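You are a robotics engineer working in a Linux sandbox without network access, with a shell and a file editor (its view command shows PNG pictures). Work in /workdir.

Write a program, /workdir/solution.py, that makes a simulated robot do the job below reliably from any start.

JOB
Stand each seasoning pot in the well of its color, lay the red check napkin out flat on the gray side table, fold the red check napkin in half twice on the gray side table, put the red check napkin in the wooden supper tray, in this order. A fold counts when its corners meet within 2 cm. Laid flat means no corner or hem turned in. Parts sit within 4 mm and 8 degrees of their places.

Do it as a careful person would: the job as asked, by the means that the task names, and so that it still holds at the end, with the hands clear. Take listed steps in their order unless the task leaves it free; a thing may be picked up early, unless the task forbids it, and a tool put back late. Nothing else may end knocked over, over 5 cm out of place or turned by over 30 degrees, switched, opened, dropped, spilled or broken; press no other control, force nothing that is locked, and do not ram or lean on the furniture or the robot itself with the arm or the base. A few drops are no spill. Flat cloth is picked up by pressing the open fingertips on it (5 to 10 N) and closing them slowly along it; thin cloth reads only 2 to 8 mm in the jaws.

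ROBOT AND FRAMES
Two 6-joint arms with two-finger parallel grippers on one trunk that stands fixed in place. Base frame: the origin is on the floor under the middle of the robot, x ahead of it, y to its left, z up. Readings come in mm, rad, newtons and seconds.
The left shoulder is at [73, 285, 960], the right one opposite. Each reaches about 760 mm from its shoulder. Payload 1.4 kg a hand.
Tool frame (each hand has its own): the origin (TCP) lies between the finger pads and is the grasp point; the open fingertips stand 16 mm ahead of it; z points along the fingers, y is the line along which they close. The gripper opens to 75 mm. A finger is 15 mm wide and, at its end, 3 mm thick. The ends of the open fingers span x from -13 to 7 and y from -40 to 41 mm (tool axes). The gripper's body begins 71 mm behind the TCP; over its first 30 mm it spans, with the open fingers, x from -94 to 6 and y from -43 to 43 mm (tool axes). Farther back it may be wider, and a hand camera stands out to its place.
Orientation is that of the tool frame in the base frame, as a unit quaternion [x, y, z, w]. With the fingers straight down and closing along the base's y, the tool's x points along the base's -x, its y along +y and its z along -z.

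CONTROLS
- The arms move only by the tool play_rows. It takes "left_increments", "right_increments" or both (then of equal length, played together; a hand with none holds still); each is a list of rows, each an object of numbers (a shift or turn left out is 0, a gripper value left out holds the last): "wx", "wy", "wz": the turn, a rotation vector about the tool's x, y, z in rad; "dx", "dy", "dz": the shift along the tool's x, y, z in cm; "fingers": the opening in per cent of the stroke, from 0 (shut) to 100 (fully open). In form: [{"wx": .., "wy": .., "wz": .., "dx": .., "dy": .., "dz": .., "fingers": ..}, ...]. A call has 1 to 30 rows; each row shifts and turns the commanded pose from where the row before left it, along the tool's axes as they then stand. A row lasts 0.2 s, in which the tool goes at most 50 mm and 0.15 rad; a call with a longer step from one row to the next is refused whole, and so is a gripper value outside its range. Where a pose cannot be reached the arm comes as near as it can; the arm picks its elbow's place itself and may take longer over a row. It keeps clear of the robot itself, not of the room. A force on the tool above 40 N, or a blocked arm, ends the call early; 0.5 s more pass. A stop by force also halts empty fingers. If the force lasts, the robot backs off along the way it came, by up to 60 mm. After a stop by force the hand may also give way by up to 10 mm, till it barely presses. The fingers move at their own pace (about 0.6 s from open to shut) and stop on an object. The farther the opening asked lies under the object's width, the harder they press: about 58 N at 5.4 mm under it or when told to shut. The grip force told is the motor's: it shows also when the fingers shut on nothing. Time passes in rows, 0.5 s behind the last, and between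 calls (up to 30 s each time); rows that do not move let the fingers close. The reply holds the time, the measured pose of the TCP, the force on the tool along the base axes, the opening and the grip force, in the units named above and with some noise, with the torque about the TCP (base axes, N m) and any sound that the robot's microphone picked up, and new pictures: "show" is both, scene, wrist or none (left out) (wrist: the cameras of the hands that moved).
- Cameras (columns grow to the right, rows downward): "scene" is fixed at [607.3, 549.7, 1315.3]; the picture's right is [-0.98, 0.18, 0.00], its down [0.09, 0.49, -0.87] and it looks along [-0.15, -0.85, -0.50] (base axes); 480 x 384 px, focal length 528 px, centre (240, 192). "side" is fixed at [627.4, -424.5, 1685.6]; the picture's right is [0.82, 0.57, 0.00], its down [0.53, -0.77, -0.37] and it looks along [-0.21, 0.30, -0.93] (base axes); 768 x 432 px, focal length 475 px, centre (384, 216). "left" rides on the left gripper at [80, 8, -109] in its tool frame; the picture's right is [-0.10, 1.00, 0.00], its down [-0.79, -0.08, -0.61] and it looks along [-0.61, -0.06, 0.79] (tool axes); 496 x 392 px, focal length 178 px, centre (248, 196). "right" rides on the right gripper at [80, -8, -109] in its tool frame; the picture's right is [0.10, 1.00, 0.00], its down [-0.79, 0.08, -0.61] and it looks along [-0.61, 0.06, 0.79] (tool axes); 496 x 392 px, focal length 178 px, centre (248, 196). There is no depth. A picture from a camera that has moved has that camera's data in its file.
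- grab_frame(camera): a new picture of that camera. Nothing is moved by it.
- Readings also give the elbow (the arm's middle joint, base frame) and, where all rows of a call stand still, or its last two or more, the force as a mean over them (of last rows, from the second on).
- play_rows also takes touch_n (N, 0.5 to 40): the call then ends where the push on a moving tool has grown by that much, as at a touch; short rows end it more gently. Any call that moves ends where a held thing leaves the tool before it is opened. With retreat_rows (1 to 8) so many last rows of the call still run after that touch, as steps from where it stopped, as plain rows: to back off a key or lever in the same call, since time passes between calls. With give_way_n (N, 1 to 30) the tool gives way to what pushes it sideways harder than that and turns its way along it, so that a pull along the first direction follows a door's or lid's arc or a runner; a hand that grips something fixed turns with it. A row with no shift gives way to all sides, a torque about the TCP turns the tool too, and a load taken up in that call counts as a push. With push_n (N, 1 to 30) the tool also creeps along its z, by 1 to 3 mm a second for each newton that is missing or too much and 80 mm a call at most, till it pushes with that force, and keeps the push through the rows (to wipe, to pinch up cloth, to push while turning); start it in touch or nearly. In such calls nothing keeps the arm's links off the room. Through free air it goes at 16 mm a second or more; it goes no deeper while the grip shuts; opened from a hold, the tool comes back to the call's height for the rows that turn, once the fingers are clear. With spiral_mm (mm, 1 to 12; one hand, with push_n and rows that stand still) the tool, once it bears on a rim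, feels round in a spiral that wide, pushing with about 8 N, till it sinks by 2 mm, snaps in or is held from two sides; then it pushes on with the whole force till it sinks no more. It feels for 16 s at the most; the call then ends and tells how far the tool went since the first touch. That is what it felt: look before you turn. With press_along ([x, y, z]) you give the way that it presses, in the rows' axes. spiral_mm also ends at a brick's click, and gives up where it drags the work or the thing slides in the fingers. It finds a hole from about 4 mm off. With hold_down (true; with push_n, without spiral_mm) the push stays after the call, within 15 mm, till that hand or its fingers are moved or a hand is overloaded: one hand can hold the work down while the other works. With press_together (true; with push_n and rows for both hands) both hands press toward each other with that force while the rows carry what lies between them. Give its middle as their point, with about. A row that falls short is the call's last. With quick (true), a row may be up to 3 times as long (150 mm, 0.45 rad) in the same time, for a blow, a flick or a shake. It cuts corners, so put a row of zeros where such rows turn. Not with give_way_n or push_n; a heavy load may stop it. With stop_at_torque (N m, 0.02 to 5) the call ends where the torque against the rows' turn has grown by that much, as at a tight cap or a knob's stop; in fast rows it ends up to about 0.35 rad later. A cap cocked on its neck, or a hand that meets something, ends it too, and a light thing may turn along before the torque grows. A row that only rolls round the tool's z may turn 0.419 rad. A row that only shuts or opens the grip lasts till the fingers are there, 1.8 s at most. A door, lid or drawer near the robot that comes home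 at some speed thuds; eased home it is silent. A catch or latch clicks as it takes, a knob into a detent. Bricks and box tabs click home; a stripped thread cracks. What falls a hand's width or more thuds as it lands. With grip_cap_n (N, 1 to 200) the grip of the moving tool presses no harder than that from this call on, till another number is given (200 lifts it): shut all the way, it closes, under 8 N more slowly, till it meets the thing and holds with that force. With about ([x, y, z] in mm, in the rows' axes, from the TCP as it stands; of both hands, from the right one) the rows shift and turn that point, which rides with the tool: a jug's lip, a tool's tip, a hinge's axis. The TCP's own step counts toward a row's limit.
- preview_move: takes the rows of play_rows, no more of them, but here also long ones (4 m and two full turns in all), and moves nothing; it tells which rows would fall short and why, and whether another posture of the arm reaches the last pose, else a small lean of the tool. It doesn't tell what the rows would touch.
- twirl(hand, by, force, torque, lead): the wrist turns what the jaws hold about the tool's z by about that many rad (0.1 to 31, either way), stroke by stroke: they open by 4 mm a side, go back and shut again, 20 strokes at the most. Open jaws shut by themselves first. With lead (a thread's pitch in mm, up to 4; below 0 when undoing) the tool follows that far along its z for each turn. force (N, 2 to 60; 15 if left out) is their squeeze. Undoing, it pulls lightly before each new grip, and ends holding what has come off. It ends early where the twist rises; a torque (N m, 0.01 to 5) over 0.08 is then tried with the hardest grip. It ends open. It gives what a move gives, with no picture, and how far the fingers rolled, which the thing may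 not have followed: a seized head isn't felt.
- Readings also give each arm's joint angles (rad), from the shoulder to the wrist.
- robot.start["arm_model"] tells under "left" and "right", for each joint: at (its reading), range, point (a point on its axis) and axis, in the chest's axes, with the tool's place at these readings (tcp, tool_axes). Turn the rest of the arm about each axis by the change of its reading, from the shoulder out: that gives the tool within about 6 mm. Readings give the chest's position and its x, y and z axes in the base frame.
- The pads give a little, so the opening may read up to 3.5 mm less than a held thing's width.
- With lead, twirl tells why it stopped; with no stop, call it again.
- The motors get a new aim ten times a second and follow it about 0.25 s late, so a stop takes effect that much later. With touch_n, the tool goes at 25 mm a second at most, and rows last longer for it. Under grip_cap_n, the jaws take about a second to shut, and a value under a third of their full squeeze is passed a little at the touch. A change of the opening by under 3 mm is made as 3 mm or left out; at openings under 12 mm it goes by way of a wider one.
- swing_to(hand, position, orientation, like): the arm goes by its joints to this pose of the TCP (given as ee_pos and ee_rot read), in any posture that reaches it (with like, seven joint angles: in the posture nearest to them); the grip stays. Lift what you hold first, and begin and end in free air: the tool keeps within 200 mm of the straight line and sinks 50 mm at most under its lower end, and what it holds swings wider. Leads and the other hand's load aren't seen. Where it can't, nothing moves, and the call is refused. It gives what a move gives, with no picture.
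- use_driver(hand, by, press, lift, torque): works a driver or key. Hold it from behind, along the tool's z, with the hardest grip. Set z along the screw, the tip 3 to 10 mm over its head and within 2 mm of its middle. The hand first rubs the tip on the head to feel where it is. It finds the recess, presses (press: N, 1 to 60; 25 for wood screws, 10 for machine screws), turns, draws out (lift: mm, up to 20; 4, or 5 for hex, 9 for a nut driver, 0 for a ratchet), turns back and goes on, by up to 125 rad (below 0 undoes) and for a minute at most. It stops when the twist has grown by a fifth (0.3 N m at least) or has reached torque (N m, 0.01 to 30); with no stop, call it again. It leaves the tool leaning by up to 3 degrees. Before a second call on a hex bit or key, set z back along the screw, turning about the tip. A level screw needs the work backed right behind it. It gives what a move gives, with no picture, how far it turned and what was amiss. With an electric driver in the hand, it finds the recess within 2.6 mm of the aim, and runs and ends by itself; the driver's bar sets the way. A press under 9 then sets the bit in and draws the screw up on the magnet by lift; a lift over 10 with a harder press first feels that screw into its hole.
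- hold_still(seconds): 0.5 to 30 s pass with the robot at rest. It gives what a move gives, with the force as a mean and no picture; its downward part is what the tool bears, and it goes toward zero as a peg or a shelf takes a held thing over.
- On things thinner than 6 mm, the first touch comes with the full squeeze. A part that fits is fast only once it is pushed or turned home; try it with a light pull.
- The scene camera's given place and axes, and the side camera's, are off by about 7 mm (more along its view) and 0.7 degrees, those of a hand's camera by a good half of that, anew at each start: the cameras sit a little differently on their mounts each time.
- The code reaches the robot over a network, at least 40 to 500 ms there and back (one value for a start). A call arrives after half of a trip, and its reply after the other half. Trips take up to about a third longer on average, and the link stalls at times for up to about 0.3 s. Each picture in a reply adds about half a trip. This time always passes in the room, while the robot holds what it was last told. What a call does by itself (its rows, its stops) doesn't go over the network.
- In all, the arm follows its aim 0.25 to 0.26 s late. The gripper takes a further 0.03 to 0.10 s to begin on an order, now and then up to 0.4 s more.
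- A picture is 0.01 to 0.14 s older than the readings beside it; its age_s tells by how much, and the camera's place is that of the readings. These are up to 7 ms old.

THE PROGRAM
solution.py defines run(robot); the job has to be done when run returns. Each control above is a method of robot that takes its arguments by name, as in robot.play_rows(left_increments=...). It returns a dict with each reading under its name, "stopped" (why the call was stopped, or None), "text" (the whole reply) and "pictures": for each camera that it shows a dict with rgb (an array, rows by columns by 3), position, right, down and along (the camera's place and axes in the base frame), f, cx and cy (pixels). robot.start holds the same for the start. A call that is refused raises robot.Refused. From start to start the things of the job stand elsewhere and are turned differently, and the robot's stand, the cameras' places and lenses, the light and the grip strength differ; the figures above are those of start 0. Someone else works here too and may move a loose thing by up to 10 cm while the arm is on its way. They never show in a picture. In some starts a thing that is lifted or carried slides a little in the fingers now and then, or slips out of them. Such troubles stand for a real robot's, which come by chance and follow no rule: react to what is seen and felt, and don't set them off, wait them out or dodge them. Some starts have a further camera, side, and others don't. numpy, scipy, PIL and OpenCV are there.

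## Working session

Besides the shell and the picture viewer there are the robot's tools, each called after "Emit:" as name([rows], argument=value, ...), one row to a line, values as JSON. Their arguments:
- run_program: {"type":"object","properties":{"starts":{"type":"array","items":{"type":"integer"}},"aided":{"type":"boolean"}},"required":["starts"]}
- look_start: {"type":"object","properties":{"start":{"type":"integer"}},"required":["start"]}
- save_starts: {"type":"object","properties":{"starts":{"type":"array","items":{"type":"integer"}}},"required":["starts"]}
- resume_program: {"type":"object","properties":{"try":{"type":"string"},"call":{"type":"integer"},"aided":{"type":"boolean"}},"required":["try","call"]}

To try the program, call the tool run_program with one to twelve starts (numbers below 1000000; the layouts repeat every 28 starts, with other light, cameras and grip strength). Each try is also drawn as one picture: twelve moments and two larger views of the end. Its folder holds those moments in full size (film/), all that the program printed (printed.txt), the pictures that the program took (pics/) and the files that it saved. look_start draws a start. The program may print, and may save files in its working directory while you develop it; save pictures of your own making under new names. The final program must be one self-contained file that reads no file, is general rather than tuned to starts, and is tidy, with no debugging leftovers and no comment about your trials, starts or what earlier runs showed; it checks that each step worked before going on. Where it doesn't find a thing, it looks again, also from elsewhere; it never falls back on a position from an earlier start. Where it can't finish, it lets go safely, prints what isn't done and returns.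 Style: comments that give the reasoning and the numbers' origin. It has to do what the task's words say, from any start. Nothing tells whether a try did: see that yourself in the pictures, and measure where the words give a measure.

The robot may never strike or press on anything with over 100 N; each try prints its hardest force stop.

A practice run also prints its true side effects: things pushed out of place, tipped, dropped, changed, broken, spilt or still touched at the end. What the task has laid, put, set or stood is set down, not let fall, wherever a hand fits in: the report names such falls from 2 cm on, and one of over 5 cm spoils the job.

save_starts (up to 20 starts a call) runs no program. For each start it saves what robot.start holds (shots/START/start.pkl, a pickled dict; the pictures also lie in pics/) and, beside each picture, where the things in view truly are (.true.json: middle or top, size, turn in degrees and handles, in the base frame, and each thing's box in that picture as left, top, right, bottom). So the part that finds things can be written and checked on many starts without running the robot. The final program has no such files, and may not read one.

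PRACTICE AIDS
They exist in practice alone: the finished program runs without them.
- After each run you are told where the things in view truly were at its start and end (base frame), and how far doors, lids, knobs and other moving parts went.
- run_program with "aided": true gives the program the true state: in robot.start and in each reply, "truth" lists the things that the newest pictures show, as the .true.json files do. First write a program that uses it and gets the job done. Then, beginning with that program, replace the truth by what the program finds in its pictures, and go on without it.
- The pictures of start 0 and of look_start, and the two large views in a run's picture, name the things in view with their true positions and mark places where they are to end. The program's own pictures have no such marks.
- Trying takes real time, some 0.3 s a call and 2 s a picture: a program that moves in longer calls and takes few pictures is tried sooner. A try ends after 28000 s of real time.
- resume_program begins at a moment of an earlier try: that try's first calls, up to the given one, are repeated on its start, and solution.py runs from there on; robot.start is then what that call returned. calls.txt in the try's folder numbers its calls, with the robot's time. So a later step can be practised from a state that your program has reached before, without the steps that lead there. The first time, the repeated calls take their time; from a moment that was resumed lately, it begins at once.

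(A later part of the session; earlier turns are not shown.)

View /workdir/v.png

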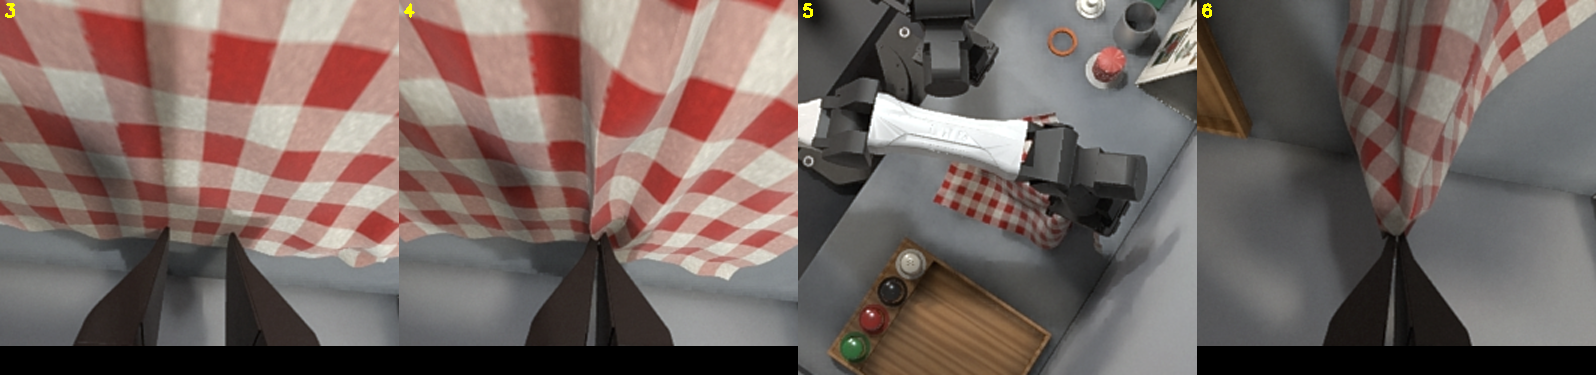

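```bash
cd /workdir && ls && ls src dev runs && wc -l src/* dev/*.py
```

```text
cache
dev
m_scene0.png
m_scene1.png
m_side0.png
m_side1.png
pics
runs
shots
solution.py
src
start0
summ.py
summ2.py
v.png
v1.png
v2.png
v3.png
dev:
base0.py
build.py
calfit.pkl
calfit.py
calmodel.py
caps.pkl
caps.py
caps2.pkl
cloth0.py
cloth1.py
devtools.py
e1.py
e10.py
e11.py
e12.py
e2.py
e3.py
e4.py
e5.py
e6.py
e7.py
e8.py
e9.py
heaps.py
kin.py
kin0.py
lib.py
mont.py
obs.pkl
ov.py
pots0.py
pv.py
states.py
surveys.pkl
t.py
t10.py
t11.py
t12.py
t13.py
t14.py
t15.py
t16.py
t17.py
t18.py
t19.py
t2.py
t20.py
t21.py
t22.py
t23.py
t3.py
t4.py
t5.py
t6.py
t7.py
t8.py
t9.py
vis0.py

runs:
003_start0
004_start10
005_start1
005_start4
005_start7
005_start9
006_start15
006_start2
006_start6
006_start9
007_start2
008_start2
009_start2
010_start2
011_start2
012_start15
013_start10
013_start27
014_start27
015_start0
015_start12
015_start16
015_start17
015_start20
015_start24
015_start25
015_start3
015_start5
015_start7
016_start14
016_start17
016_start2
016_start24
016_start27
016_start30
016_start37
016_start7
017_start14
017_start2
017_start27
017_start33
017_start40
017_start44
017_start53
017_start7
018_start7
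019_start7
020_start7
021_start2
022_start2
023_start1
023_start16
023_start2
023_start7
024_start2
025_start2
026_start2
027_start2
028_start2
029_start2

src:
10_geometry.py
20_view.py
30_calib.py
40_rig.py
50_potsight.py
55_pots.py
   162 src/10_geometry.py
   101 src/20_view.py
   225 src/30_calib.py
   202 src/40_rig.py
   167 src/50_potsight.py
   176 src/55_pots.py
    52 dev/base0.py
     3 dev/build.py
    61 dev/calfit.py
    43 dev/calmodel.py
    23 dev/caps.py
    65 dev/cloth0.py
   199 dev/cloth1.py
    83 dev/devtools.py
    14 dev/e1.py
    14 dev/e10.py
    15 dev/e11.py
    13 dev/e12.py
    15 dev/e2.py
    15 dev/e3.py
    18 dev/e4.py
     8 dev/e5.py
     6 dev/e6.py
    13 dev/e7.py
    17 dev/e8.py
    20 dev/e9.py
    23 dev/heaps.py
    31 dev/kin.py
    20 dev/kin0.py
    40 dev/lib.py
    15 dev/mont.py
    27 dev/ov.py
    61 dev/pots0.py
    23 dev/pv.py
    29 dev/states.py
     6 dev/t.py
     5 dev/t10.py
    23 dev/t11.py
     5 dev/t12.py
    14 dev/t13.py
    14 dev/t14.py
    21 dev/t15.py
    19 dev/t16.py
    14 dev/t17.py
    14 dev/t18.py
    22 dev/t19.py
    28 dev/t2.py
    21 dev/t20.py
    19 dev/t21.py
    27 dev/t22.py
    28 dev/t23.py
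    34 dev/t3.py
    28 dev/t4.py
    28 dev/t5.py
    19 dev/t6.py
    13 dev/t7.py
     4 dev/t8.py
    22 dev/t9.py
    49 dev/vis0.py
  2476 total
```

```bash
cd /workdir && cat src/10_geometry.py src/20_view.py
```

```text
import cv2
import numpy as np
from scipy.spatial.transform import Rotation

# ---------------------------------------------------------------- dimensions
# All lengths are in mm. The sizes of the things were measured once, in pictures of them.
TABLE_Z = 740.0
TRAY_HALF = np.array([144.0, 114.0])   # outside; the wells are at the -x end
TRAY_RIM_Z, TRAY_FLOOR_Z, RING_Z = 764.0, 745.0, 762.0
RING_RADIUS = 24.5
WELLS = np.array([[-111.2, (k - 1.5) * 54.33, RING_Z] for k in range(4)])
POT_RADIUS, POT_HEIGHT = 17.0, 57.0
# The tray stands in a corner of the room. In its frame: the wall behind it (x), the wall to its
# right (y), and boxes round other people's things and their leaning card on the table's left.
WALLS = (164.0, -170.0)
NEIGHBOURS = np.array([[[-250, 513, 0], [160, 1100, 750]], [[-45, 522, 0], [5, 1100, 810]],
                       [[-135, 598, 0], [160, 1100, 830]], [[-135, 690, 0], [160, 1100, 905]],
                       [[50, 535, 0], [160, 1100, 1100]]], float)

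# The arms, from robot.start["arm_model"]; its third joint is fixed and is left out.
SIDE = {"left": 1, "right": -1}
JOINT_MIN = np.array([-2.58, -1.535, 0.45, -1.535, 0.035, -2.059])   # 0.45: elbow nearly straight
JOINT_MAX = np.array([2.58, 2.059, 3.054, 1.535, 3.106, 2.059])
UPPER_ARM, FOREARM, WRIST_LINK = 264.0, np.array([245.0, 0, 60]), 74.0
WRIST_TO_TCP = np.array([-44.0, 0, -166.3])
DOWN = np.diag([-1.0, 1, -1])          # fingers straight down, closing along y
UP = np.array([0.0, 0, 1])
OTHER = {"left": "right", "right": "left"}
TRUNK_X, TRUNK_Z = 150.0, 1030.0       # a hand behind and below these meets the robot's trunk


class Trouble(Exception):
    """A step cannot be done as planned."""


# ------------------------------------------------------------------ geometry
def rot(v):
    return cv2.Rodrigues(np.asarray(v, float))[0]


def rotvec(R):
    return Rotation.from_matrix(R).as_rotvec()


def rot_x(a):
    return rot([a, 0, 0])


def rot_y(a):
    return rot([0, a, 0])


def rot_z(a):
    return rot([0, 0, a])


def unit(v):
    v = np.asarray(v, float)
    return v / (np.linalg.norm(v, axis=-1, keepdims=True) + 1e-9)


def ramp(x, zero, one):
    return np.clip((x - zero) / (one - zero), 0, 1)


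def at(xy, z):
    return np.array([xy[0], xy[1], z], float)


def aim(heading, lean=0.0):
    """Tool orientation with a level closing line: the fingers lean from straight down
    towards `heading` (both in degrees), and the camera is on the side they lean away from."""
    return rot_z(np.radians(heading)) @ rot_y(-np.radians(lean)) @ DOWN


def arm_base(hand):
    return np.array([60.0, 300.0 * SIDE[hand], 960.0])


def forward(hand, q):
    """TCP position and orientation, and the places of shoulder, elbow and the two wrist joints."""
    s = -SIDE[hand]
    R = rot_z(s * q[0])
    joints = [arm_base(hand) + 20 * R[:, 0]]
    for turn, link in ((q[1], UPPER_ARM * UP), (q[2] - np.pi / 2, FOREARM),
                       (q[3] - np.pi / 2, -WRIST_LINK * UP)):
        R = R @ rot_y(turn)
        joints.append(joints[-1] + R @ link)
    R = R @ rot_x(-s * (q[4] - np.pi / 2)) @ rot_z(-s * q[5])
    return joints[-1] + R @ WRIST_TO_TCP, R @ DOWN, np.array(joints)


def inverse(hand, p, R):
    """Joint angles of the elbow-up posture, or None where the arm is too short."""
    s = -SIDE[hand]
    M = R @ DOWN
    wrist = p - M @ WRIST_TO_TCP - arm_base(hand)
    heading = np.arctan2(wrist[1], wrist[0])
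    N = rot_z(-heading) @ M
    pitch = np.arctan2(N[0, 2], N[2, 2])
    r = np.hypot(wrist[0], wrist[1]) - 20 + WRIST_LINK * np.sin(pitch)
    z = wrist[2] + WRIST_LINK * np.cos(pitch)
    a, b, c = UPPER_ARM, np.linalg.norm(FOREARM), np.hypot(r, z)
    if not 50 < c < a + b:
        return None
    shoulder = np.arctan2(r, z) - np.arccos((a * a + c * c - b * b) / (2 * a * c))
    elbow = np.arccos((c * c - a * a - b * b) / (2 * a * b)) + np.arctan2(FOREARM[2], FOREARM[0])
    return np.array([s * heading, shoulder, elbow, pitch - shoulder - elbow + np.pi,
                     np.pi / 2 + s * np.arcsin(np.clip(N[1, 2], -1, 1)),
                     -s * np.arctan2(N[1, 0], N[1, 1])])


HOME_JOINTS = inverse("right", np.array([290.0, -285, 980]), DOWN)


def between(a, b, t):
    """The pose at fraction t of the straight way from pose a to pose b."""
    return a[0] + t * (b[0] - a[0]), a[1] @ rot(t * rotvec(a[1].T @ b[1]))


def finger_hull(sign, opening):
    """Corners of one wedge-shaped finger in the tool frame."""
    half = opening / 2
    return np.array([[7, half, 16], [7, half + 3, 16], [-13, half, 16], [-13, half + 3, 16],
                     [7, half, -65], [7, half + 29, -58], [-94, half, -71],
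                     [-94, half + 7, -71]]) * [1, sign, 1]


HAND_BODY = np.array([[x, y, z] for x, z in ((-94, -68), (8, -68), (0, -130)) for y in (-56, 56)], float)


def hand_points(hand, pose, opening):
    """Points in the base frame that outline the fingers, the body, the camera and the wrist."""
    t = np.linspace(0, 1, 9)[:, None, None]
    fingers = [(hull[:4] + t * (hull[4:] - hull[:4])).reshape(-1, 3)
               for hull in (finger_hull(1, opening), finger_hull(-1, opening))]
    rail = [[-96, y, -54] for y in (-45, -15, 15, 45)]
    camera = [[x, y + 8 * SIDE[hand], z] for x, z in ((70, -85), (108, -110), (85, -150)) for y in (-25, 0, 25)]
    points = pose[0] + np.vstack(fingers + [HAND_BODY, rail, camera]) @ pose[1].T
    # A motor stands out from the wrist by 95 mm, away from the shoulder.
    wrist = pose[0] - pose[1] @ DOWN @ WRIST_TO_TCP
    out = unit(at(wrist - arm_base(hand), 0))
    motor = [wrist + x * out + y * np.cross(UP, out) for x, y in ((95, -30), (95, 30), (0, -45), (0, 45))]
    return np.vstack([points, motor])


def arm_balls(hand, pose):
    """Balls (rows of x, y, z, radius) that enclose the fingers, the hand's body, its camera, the wrist
    and the forearm, with the margin that the robot itself keeps between its arms."""
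    q = inverse(hand, *pose)
    elbow, wrist, palm = forward(hand, HOME_JOINTS if q is None else q)[2][1:]
    parts = np.array([[-3, 0, 0, 24], [-22, 0, -32, 44], [-66, 24, -78, 46], [-66, -24, -78, 46], [-20, 24, -85, 46],
                      [-20, -24, -85, 46], [-44, 0, -150, 58], [82, 8 * SIDE[hand], -115, 46]], float)
    parts[:, :3] = pose[0] + parts[:, :3] @ pose[1].T
    links = [palm + 62 * unit(at(palm - arm_base(hand), 0))] + [wrist + t * (elbow - wrist) for t in (0, 0.25, 0.5, 0.75, 1)]
    return np.vstack([parts, np.c_[links, np.full(6, 46)]])


def gap_between(a, b):
    """The least gap between two sets of balls; leading axes are broadcast."""
    a, b = a[..., :, None, :], b[..., None, :, :]
    return (np.linalg.norm(a[..., :3] - b[..., :3], axis=-1) - a[..., 3] - b[..., 3]).min((-1, -2))


# ------------------------------------------------------------------ pictures
def sample(image, uv):
    """Bilinear look-up at picture points of any shape; zero outside the picture."""
    flat = np.clip(np.asarray(uv, np.float32).reshape(-1, 2) - 0.5, -1e4, 1e4)
    padded = np.zeros((-(-max(len(flat), 1) // 1000) * 1000, 2), np.float32)
    padded[:len(flat)] = flat
    values = cv2.remap(image, padded.reshape(-1, 1000, 2), None, cv2.INTER_LINEAR)
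    return values.reshape((-1,) + image.shape[2:])[:len(flat)].reshape(np.shape(uv)[:-1] + image.shape[2:])


def project(camera, points):
    p, R, f, centre = camera
    d = (np.asarray(points, float) - p) @ R
    return centre + f * d[..., :2] / np.maximum(d[..., 2:], 1e-3)


def chroma(image):
    """log(R/G) and log(G/B): colour that does not depend on how brightly a thing is lit."""
    log = np.log(np.maximum(image, 1))
    return log[..., 0] - log[..., 1], log[..., 1] - log[..., 2]


class View:
    """One picture, white-balanced, with the readings that belong to it."""

    def __init__(self, name, picture, reading):
        self.name = name
        image = picture["rgb"].astype(np.float32) + 4
        u, v = chroma(image)
        # The table and the walls are gray and fill most of every picture.
        gray = (abs(u) < 0.25) & (abs(v) < 0.25) & (image[..., 1] > 55)
        if gray.sum() > 500:
            image *= np.exp([-np.median(u[gray]), 0, np.median(v[gray])]).astype(np.float32)
        self.image = image
        u, v = chroma(cv2.GaussianBlur(image, (0, 0), 0.7))
        # The tray's wood has u about 0.4 and v about 0.6; red things have v near 0.
        self.wood = (ramp(v, 0.22, 0.36) * ramp(u, 0.08, 0.2) * ramp(u - v, 0.3, 0.12)).astype(np.float32)
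        axes = np.array([picture["right"], picture["down"], picture["along"]], float).T
        self.told = (np.array(picture["position"], float), Rotation.from_matrix(axes).as_matrix(),
                     picture["f"], np.array([picture["cx"], picture["cy"]]))
        self.camera = self.told
        self.free = np.ones(image.shape[:2], np.float32)
        if name in SIDE:
            self.joints = np.delete(reading[name + "_joint angles"], 2)
            self.read = read_pose(reading, name)
            self.tool = self.read
            self.opening = reading[name + "_gripper_width"]

    def project(self, points):
        return project(self.camera, points)

    def on_plane(self, uv, z):
        p, R, f, centre = self.camera
        uv = (np.asarray(uv, float) - centre) / f
        ray = np.concatenate([uv, np.ones(uv.shape[:-1] + (1,))], -1) @ R.T
        return p + ray * (z - p[2]) / np.minimum(ray[..., 2:], -1e-3)

    def hide(self, points, margin=3):
        """Mark the outline of a convex body as not to be looked at."""
        p, R = self.camera[:2]
        if np.all((points - p) @ R[:, 2] > 5):
            hull = cv2.convexHull(np.clip(self.project(points), -5e3, 5e3).astype(np.int32))
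            cv2.fillConvexPoly(self.free, hull, 0)
            cv2.polylines(self.free, [hull], True, 0, 2 * margin)

    def hide_hand(self, tool, opening, margin=3):
        p, R = tool
        for part in (finger_hull(1, opening), finger_hull(-1, opening), HAND_BODY):
            self.hide(p + part @ R.T, margin)

    def normals(self, points, tangents, inward):
        """Where edge points show, and the edges' normals in the picture, on the side of `inward`."""
        uv = self.project(points)
        t = unit(self.project(points + tangents) - uv)
        n = np.c_[-t[:, 1], t[:, 0]]
        return uv, n * np.sign(((self.project(points + inward) - uv) * n).sum(1))[:, None]

    def edges(self, inside, uv, n, reach):
        """Search along normals for the step from a region (`inside`, 0 to 1, behind the normal)
        to anything else. Returns the sub-pixel places and which were found."""
        s = np.arange(-reach - 2, reach + 2.01, 0.5)
        line = uv[:, None] + s[None, :, None] * n[:, None]
        colour, region, free = sample(self.image, line), sample(inside, line), sample(self.free, line) > 0.99
        i = np.arange(4, len(s) - 4)
        step = np.linalg.norm(colour[:, i + 1] - colour[:, i - 1], axis=2) / (colour[:, i].mean(2) + 20)
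        score = (step * np.maximum(region[:, i - 4], region[:, i - 3])
                 * (1 - np.minimum(region[:, i + 4], region[:, i + 3]))
                 * free[:, i - 4] * free[:, i + 4] * np.exp(-0.5 * (s[i] / reach) ** 2))
        k = i[score.argmax(1)]
        # The edge lies where the colour has gone half of the way from one side to the other.
        piece = colour[np.arange(len(uv))[:, None], k[:, None] + np.arange(-3, 4)]
        change = piece[:, -1] - piece[:, 0]
        gone = ((piece - piece[:, :1]) * change[:, None]).sum(2) / ((change ** 2).sum(1)[:, None] + 1e-6)
        offset = s[k] + 1.25 - 0.5 * np.clip(gone[:, 1:-1], 0, 1).sum(1)
        return uv + offset[:, None] * n, score.max(1) > 0.04


def read_pose(reading, hand):
    return np.array(reading[hand + "_ee_pos"], float), Rotation.from_quat(reading[hand + "_ee_rot"]).as_matrix()
```

```bash
cd /workdir && cat src/40_rig.py dev/devtools.py
```

```text
# -------------------------------------------------------------------- motion
class Rig:
    """Both arms, commanded by true poses: (position, rotation) pairs in the base frame."""

    def __init__(self, robot):
        self.robot, self.reading = robot, robot.start
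        self.command = {hand: read_pose(self.reading, hand) for hand in SIDE}
        self.touched = {}   # hand: its height when a stop or a push last shifted its command
        self.fixed = [name for name in robot.start["pictures"] if name not in SIDE]
        self.cal = Calibration(np.zeros(3), self.fixed + list(SIDE))
        self.room = None   # the tray's frame at the start, which tells where the walls are
        self.pots = {}   # colour: middle of the cap, for the pots that stand somewhere

    def joints(self, hand):
        return np.delete(self.reading[hand + "_joint angles"], 2)

    def tool(self, hand):
        """Where the hand is."""
        return self.cal.true_tool(hand, self.joints(hand), read_pose(self.reading, hand))

    def goal(self, hand):
        """Where the hand was last told to be."""
        q = inverse(hand, *self.command[hand])
        return self.cal.true_tool(hand, self.joints(hand) if q is None else q, self.command[hand])

    def opening(self, hand):
        return self.reading[hand + "_gripper_width"]

    def clearance(self, hand, pose, opening=75.0, ignore=None):
        """The least gap between the hand and the trunk or the room, pots included and the table's top left out."""
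        points = hand_points(hand, pose, opening)
        local = (points - at(self.room, 0)) @ rot_z(self.room[2])
        gaps = [WALLS[0] - local[:, 0], local[:, 1] - WALLS[1], np.maximum(points[:, 0] - TRUNK_X, points[:, 2] - TRUNK_Z)]
        gaps += [np.maximum(low - local, local - high).max(1) for low, high in NEIGHBOURS]
        gaps += [np.maximum(np.linalg.norm(points[:, :2] - cap[:2], axis=1) - POT_RADIUS, points[:, 2] - cap[2] - CAP_RISE)
                 for colour, cap in self.pots.items() if colour != ignore]
        return np.min(gaps)

    def slack(self, hand, pose):
        """How far (rad) the arm stays from its joints' limits in this pose; below 0 out of reach."""
        q = self.cal.read_joints(hand, pose)
        return -1.0 if q is None else min((q - JOINT_MIN).min(), (JOINT_MAX - q).min())

    def play(self, rows, **options):
        """Play rows for one or both hands; returns why they stopped early, or None."""
        self.reading = self.robot.play_rows(**{hand + "_increments": r for hand, r in rows.items()}, **options)
        lost = self.reading["stopped"] or "push_n" in options or "out of reach" in self.reading["text"]
        for hand in rows:
            p, R = self.command[hand]
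            for row in rows[hand]:
                p = p + R @ [10 * row.get(k, 0) for k in ("dx", "dy", "dz")]
                R = R @ rot([row.get(k, 0) for k in ("wx", "wy", "wz")])
            self.command[hand] = p, R
            # A stop or a push shifts the command by an unknown amount. The reading stands in
            # for it, and does so well once the hand has come free of what it touched.
            height = self.tool(hand)[0][2]
            if lost or height > self.touched.get(hand, np.inf) + 8:
                self.command[hand] = read_pose(self.reading, hand)
                self.touched[hand] = height if lost else np.inf
        return self.reading["stopped"]

    def move(self, paths, step=40.0, opening=None, **options):
        """Go along straight lines through lists of poses, one list for each hand that moves,
        by `step` mm a row at the most. Returns why the move stopped early, or None."""
        true = {hand: self.goal(hand) for hand in paths}
        told = {hand: self.command[hand] for hand in paths}
        rows = {hand: [] for hand in paths}
        for poses in zip(*paths.values()):
            ends = dict(zip(paths, poses))
            count = int(max(max(np.linalg.norm(p - true[hand][0]) / step,
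                                np.linalg.norm(rotvec(true[hand][1].T @ R)) / min(0.13, step / 120))
                            for hand, (p, R) in ends.items())) + 1
            for hand in paths:
                for i in range(count):
                    q = self.cal.read_joints(hand, between(true[hand], ends[hand], (i + 1) / count))
                    if q is None:
                        raise Trouble(f"the {hand} hand does not reach {ends[hand][0].round()}")
                    (p0, R0), (p1, R1) = told[hand], forward(hand, q)[:2]
                    row = np.r_[R0.T @ (p1 - p0) / 10, rotvec(R0.T @ R1)].tolist()
                    rows[hand].append(dict(zip(("dx", "dy", "dz", "wx", "wy", "wz"), row)))
                    told[hand] = p1, R1
            true = ends
        for r in rows.values():
            if opening is not None:
                r[0]["fingers"] = opening / 0.75
        for first in range(0, len(r), 30):
            if self.play({hand: r[first:first + 30] for hand, r in rows.items()}, **options):
                return self.reading["stopped"]
        return None

    def go(self, paths, **options):
        """A move through free air, where nothing should stop it."""
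        stopped = self.move(paths, **options)
        if stopped:
            raise Trouble(stopped)

    def grip(self, openings, **options):
        self.play({hand: [{"fingers": mm / 0.75}] for hand, mm in openings.items()}, **options)

    def look(self, name):
        """A new picture, placed by the calibration, with the hands masked out."""
        view = View(name, self.robot.grab_frame(camera=name)["pictures"][name], self.reading)
        self.cal.pose_view(view)
        if name in SIDE:
            view.hide_hand(view.tool, view.opening)
        return view

    def travel(self, hand, pose, opening=None, step=40.0):
        """Go from one pose above all things to another, by the roomiest of a few ways."""
        start = self.goal(hand)
        q0, q1 = inverse(hand, *start), inverse(hand, *pose)
        if q0 is None or q1 is None:
            raise Trouble(f"the {hand} hand does not reach {pose[0].round()}")
        floor = min(start[0][2], pose[0][2])
        arc = [forward(hand, q0 + t * (q1 - q0))[:2] for t in np.linspace(0, 1, int(abs(q1 - q0).max() / 0.25) + 2)[1:]]
        hub = np.array([330.0, 240 * SIDE[hand], max(floor, 880)])
        ways = [[pose], [(pose[0], start[1]), pose], [(start[0], pose[1]), pose],
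                [(hub, start[1]), (hub, pose[1]), pose], [(at(p, max(p[2], floor)), R) for p, R in arc]]
        other = arm_balls(OTHER[hand], self.goal(OTHER[hand]))

        def gap(pose):
            return min(self.clearance(hand, pose, self.opening(hand)), gap_between(arm_balls(hand, pose), other) + 10)

        enough = min(20, gap(start) - 2, gap(pose) - 2)

        def room(way):
            poses = [between(a, b, t) for a, b in zip([start] + way, way) for t in np.linspace(0, 1, 3 + 8 // len(way))[1:]]
            if min(self.slack(hand, pose) for pose in poses) < 0:
                return -np.inf
            return min([enough] + [gap(pose) for pose in poses])

        self.go({hand: max(ways, key=room)}, opening=opening, step=step)

    def settle(self, hand, pose, tolerance=0.8):
        """The soft joints come to rest a little off their command; move it until they don't."""
        for _ in range(3):
            miss = pose[0] - self.tool(hand)[0]
            if np.linalg.norm(miss) > tolerance:
                self.go({hand: [(self.goal(hand)[0] + miss, pose[1])]}, step=10)

    def rise(self, hands, mm, **options):
        self.go({hand: [(self.goal(hand)[0] + mm * UP, self.goal(hand)[1])] for hand in hands}, **options)

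    def press(self, hand, rows, newtons, **options):
        """Press straight down, however the hand leans."""
        return self.play({hand: rows}, push_n=newtons, press_along=(-self.tool(hand)[1][2]).tolist(), **options)

    def park(self, hand):
        """High up in front of its own shoulder, out of the other hand's way."""
        self.travel(hand, (np.array([215.0, 320 * SIDE[hand], 1000]), aim(0, 5)))

    def look_from(self, hand, pose):
        self.travel(hand, pose)
        return self.look(hand)

    def vantage(self, hand, target, height, heading, lean, tilt=0.0):
        """A pose with the TCP at `height` from which the camera sees `target` just above the
        fingertips; it leans further if the arm is too short. None if there is no such pose."""
        for more in range(0, 45, 5):
            R = aim(heading, lean + more) @ rot_x(np.radians(tilt))
            sight = R @ [-0.33, 0, 0.94]
            camera = R @ [80, 0, -109]
            p = target + sight * (height + camera[2] - target[2]) / sight[2] - camera
            if self.slack(hand, (p, R)) > 0.1 and self.clearance(hand, (p, R)) > 25:
                return p, R
        return None

    def calibrate(self):
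        """Find the tray, then look at it with each hand from several sides. Returns the pictures."""
        views = [View(name, picture, self.reading) for name, picture in self.robot.start["pictures"].items()]
        tray = find_tray(views)
        if tray is None:
            raise Trouble("the tray is not to be seen")
        self.cal.state[:3] = tray
        for view in views:
            if view.name in self.fixed:
                self.cal.see_tray(view, rough=True)
        self.room = self.cal.tray.copy()
        self.park("left")
        tours = {"right": [(-110, 0, 960, 0, 10, 0), (-90, 30, 900, -40, 5, 10), (-100, 60, 940, -30, 15, -10),
                           (-140, 20, 880, 15, 0, -8), (-80, 90, 960, 10, 15, 12)],
                 "left": [(-70, 60, 960, -70, 30, 0), (-90, 60, 900, -45, 35, 12), (-60, 80, 920, -90, 30, -15),
                          (-60, 70, 990, -60, 40, 0), (-70, 90, 880, -65, 25, 5)]}
        seen = []
        for hand, tour in tours.items():
            poses = [self.vantage(hand, place(self.cal.tray, [x, y, 750]), *angles) for x, y, *angles in tour]
            views = [self.look_from(hand, pose) for pose in poses if pose]
            self.cal.see_fingertips(views)
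            fits = 0
            for view in views + views[:2]:
                view.free[:] = 1
                self.cal.pose_view(view)
                view.hide_hand(view.tool, view.opening)
                fits += self.cal.see_tray(view, rough=fits < 2)
            if fits < 2:
                raise Trouble(f"the {hand} hand's camera does not find the tray")
            self.park(hand)
            seen += views
        self.room = self.cal.tray.copy()
        return seen


# ---- development only
import pickle, time, os, json
np.set_printoptions(precision=1, suppress=True, linewidth=170)
T0 = time.time()
def truth(rig, name='red check napkin', cams=None):
    for c in cams or rig.fixed[::-1] + ['right', 'left']:
        for t in rig.robot.grab_frame(camera=c).get('truth') or []:
            if t['name'] == name and 'centre' in t: return t
def nap(rig, tag='', cams=None):
    t = truth(rig, cams=cams)
    if t is None: print('   NAP', tag, None); return
    print('   NAP', tag, np.array(t['own_corners']).astype(int).tolist(), t.get('lies_open'), t.get('top_z'), 't', rig.reading['t'], 'real', round(time.time() - T0))
    return np.array(t['own_corners'], float)
def st(rig, h, tag=''):
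    print('  ', tag, h, rig.tool(h)[0], 'F', rig.reading[h + '_ft_force'], 'w', rig.opening(h), rig.reading['stopped'] and rig.reading['stopped'][:70])
def key(robot): return str(np.round(robot.start['pictures']['scene']['position'] if 'scene' in robot.start.get('pictures', {}) else robot.grab_frame(camera='scene')['pictures']['scene']['position']).astype(int).tolist()).replace(' ', '')
def save_cal(rig): pickle.dump((rig.cal.state, rig.cal.cov, rig.fixed), open('cal.pkl', 'wb'))
import re
START = int(re.search(r'start(\d+)', os.getcwd()).group(1))
def dev_rig(robot):
    if robot.start['t'] == 0:
        rig = Rig(robot); rig.calibrate(); save_cal(rig)
        pickle.dump((rig.cal.state, rig.cal.cov, rig.fixed), open(f'/workdir/cache/{START}.pkl', 'wb'))
        return rig
    state, cov, fixed = pickle.load(open(f'/workdir/cache/{START}.pkl', 'rb'))
    robot.start['pictures'] = {n: None for n in fixed}
    rig = Rig(robot); rig.cal.state, rig.cal.cov = state, cov; rig.room = rig.cal.tray.copy()
    rig.pots = {c: well_top(rig, c) for c in COLOURS}
    return rig
def lean_pose(rig, h, p, heading, lean=0, up=0):
    for l in range(lean, 90, 3):
        R = aim(heading, l)
        if min(rig.slack(h, (p, R)), rig.slack(h, (p + UP * up, R))) > 0.05: return np.array(p, float), R
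    raise Trouble('no reach')
def pinch(rig, h, p, heading, lean=10, opening=50, force=6):
    p, R = lean_pose(rig, h, p, heading, lean, 50)
    print('lean', np.degrees(np.arccos(-R[2, 2])))
    p = p - R @ [6, 0, 16]; p[2] = max(p[2], 740 - (R @ [6, 0, 16])[2])
    rig.travel(h, lean_pose(rig, h, at(p - R[:, 2] * 60, 870), heading, lean), opening=opening)
    rig.go({h: [(at(p, 795), R)]})
    rig.go({h: [(p + UP * 6, R)]}, step=10); st(rig, h, 'near')
    down = (-rig.tool(h)[1][2]).tolist()
    rig.play({h: [{}] * 6}, push_n=force, press_along=down); st(rig, h, 'press'); print('   tip z', tipz(rig, h), rig.reading['text'].split('chest axes')[-1][60:])
    rig.look(h)
    rig.play({h: [{'fingers': f} for f in np.linspace(opening / .75, 0, 5)[1:]]}, push_n=force, press_along=down); st(rig, h, 'shut')
def tipz(rig, h):
    p, R = rig.tool(h)
    return np.array([(p + finger_hull(s, rig.opening(h)) @ R.T)[:, 2].min() for s in (1, -1)])
_look = Rig.look
_n = [0]
def _dev_look(self, name):
    g = self.robot.grab_frame(camera=name)
    view = View(name, g['pictures'][name], self.reading)
    self.cal.pose_view(view)
    if name in SIDE: view.hide_hand(view.tool, view.opening)
    _n[0] += 1; LAST_TRUTH[0] = g.get('truth')
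    os.makedirs('views', exist_ok=True)
    pickle.dump(dict(name=name, picture=g['pictures'][name], reading={k: v for k, v in self.reading.items() if k not in ('pictures', 'truth', 'arm_model')}, camera=view.camera, tool=getattr(view, 'tool', None),
                     tools={h: self.tool(h) for h in SIDE}, truth=g.get('truth'), tray=self.cal.tray.copy()), open(f'views/{_n[0]:03d}_{name}.pkl', 'wb'))
    return view
Rig.look = _dev_look
_logf = open('log.txt', 'a')
def LOG(*a): print(*a, file=_logf, flush=True)
def ANGLES(R):
    d = R @ [0, 1, 0]; return int(round(np.degrees(np.arctan2(-d[0], d[1])))), int(round(np.degrees(np.arccos(-R[2, 2]))))
def DEBUG_HOVER(rig, colour, hover, foot):
    v = rig.look('right'); T = {t['name']: t for t in LAST_TRUTH[0] or [] if 'centre' in t}
    if colour + ' seasoning pot' in T and 'wooden supper tray' in T:
        W = np.array(T['wooden supper tray']['centre'][:2]) + WELLS[COLOURS.index(colour), :2]; P = T[colour + ' seasoning pot']
        p, R = rig.tool('right')
        LOG('hover', colour, 'true off', np.array(P['centre']) - at(W, 797.5), 'tilt', P['tilt'], 'tray', rig.cal.tray[:2] - T['wooden supper tray']['centre'][:2])
LAST_TRUTH = [None]
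_play = Rig.play
def _dev_play(self, rows, **o):
    r = _play(self, rows, **o)
    if r: LOG('   STOP', list(rows), r[:90], self.reading['t'])
    if re.search('short|reach|itself|other', self.reading['text']): LOG('   TEXT', [l[:200] for l in self.reading['text'].split('\n') if re.search('short|reach|itself|other', l)])
    snd = [l for l in self.reading['text'].split('\n') if 'sound' in l or 'heard' in l or 'thud' in l]
    if snd: LOG('   SOUND', snd, self.reading['t'])
    return r
Rig.play = _dev_play
```

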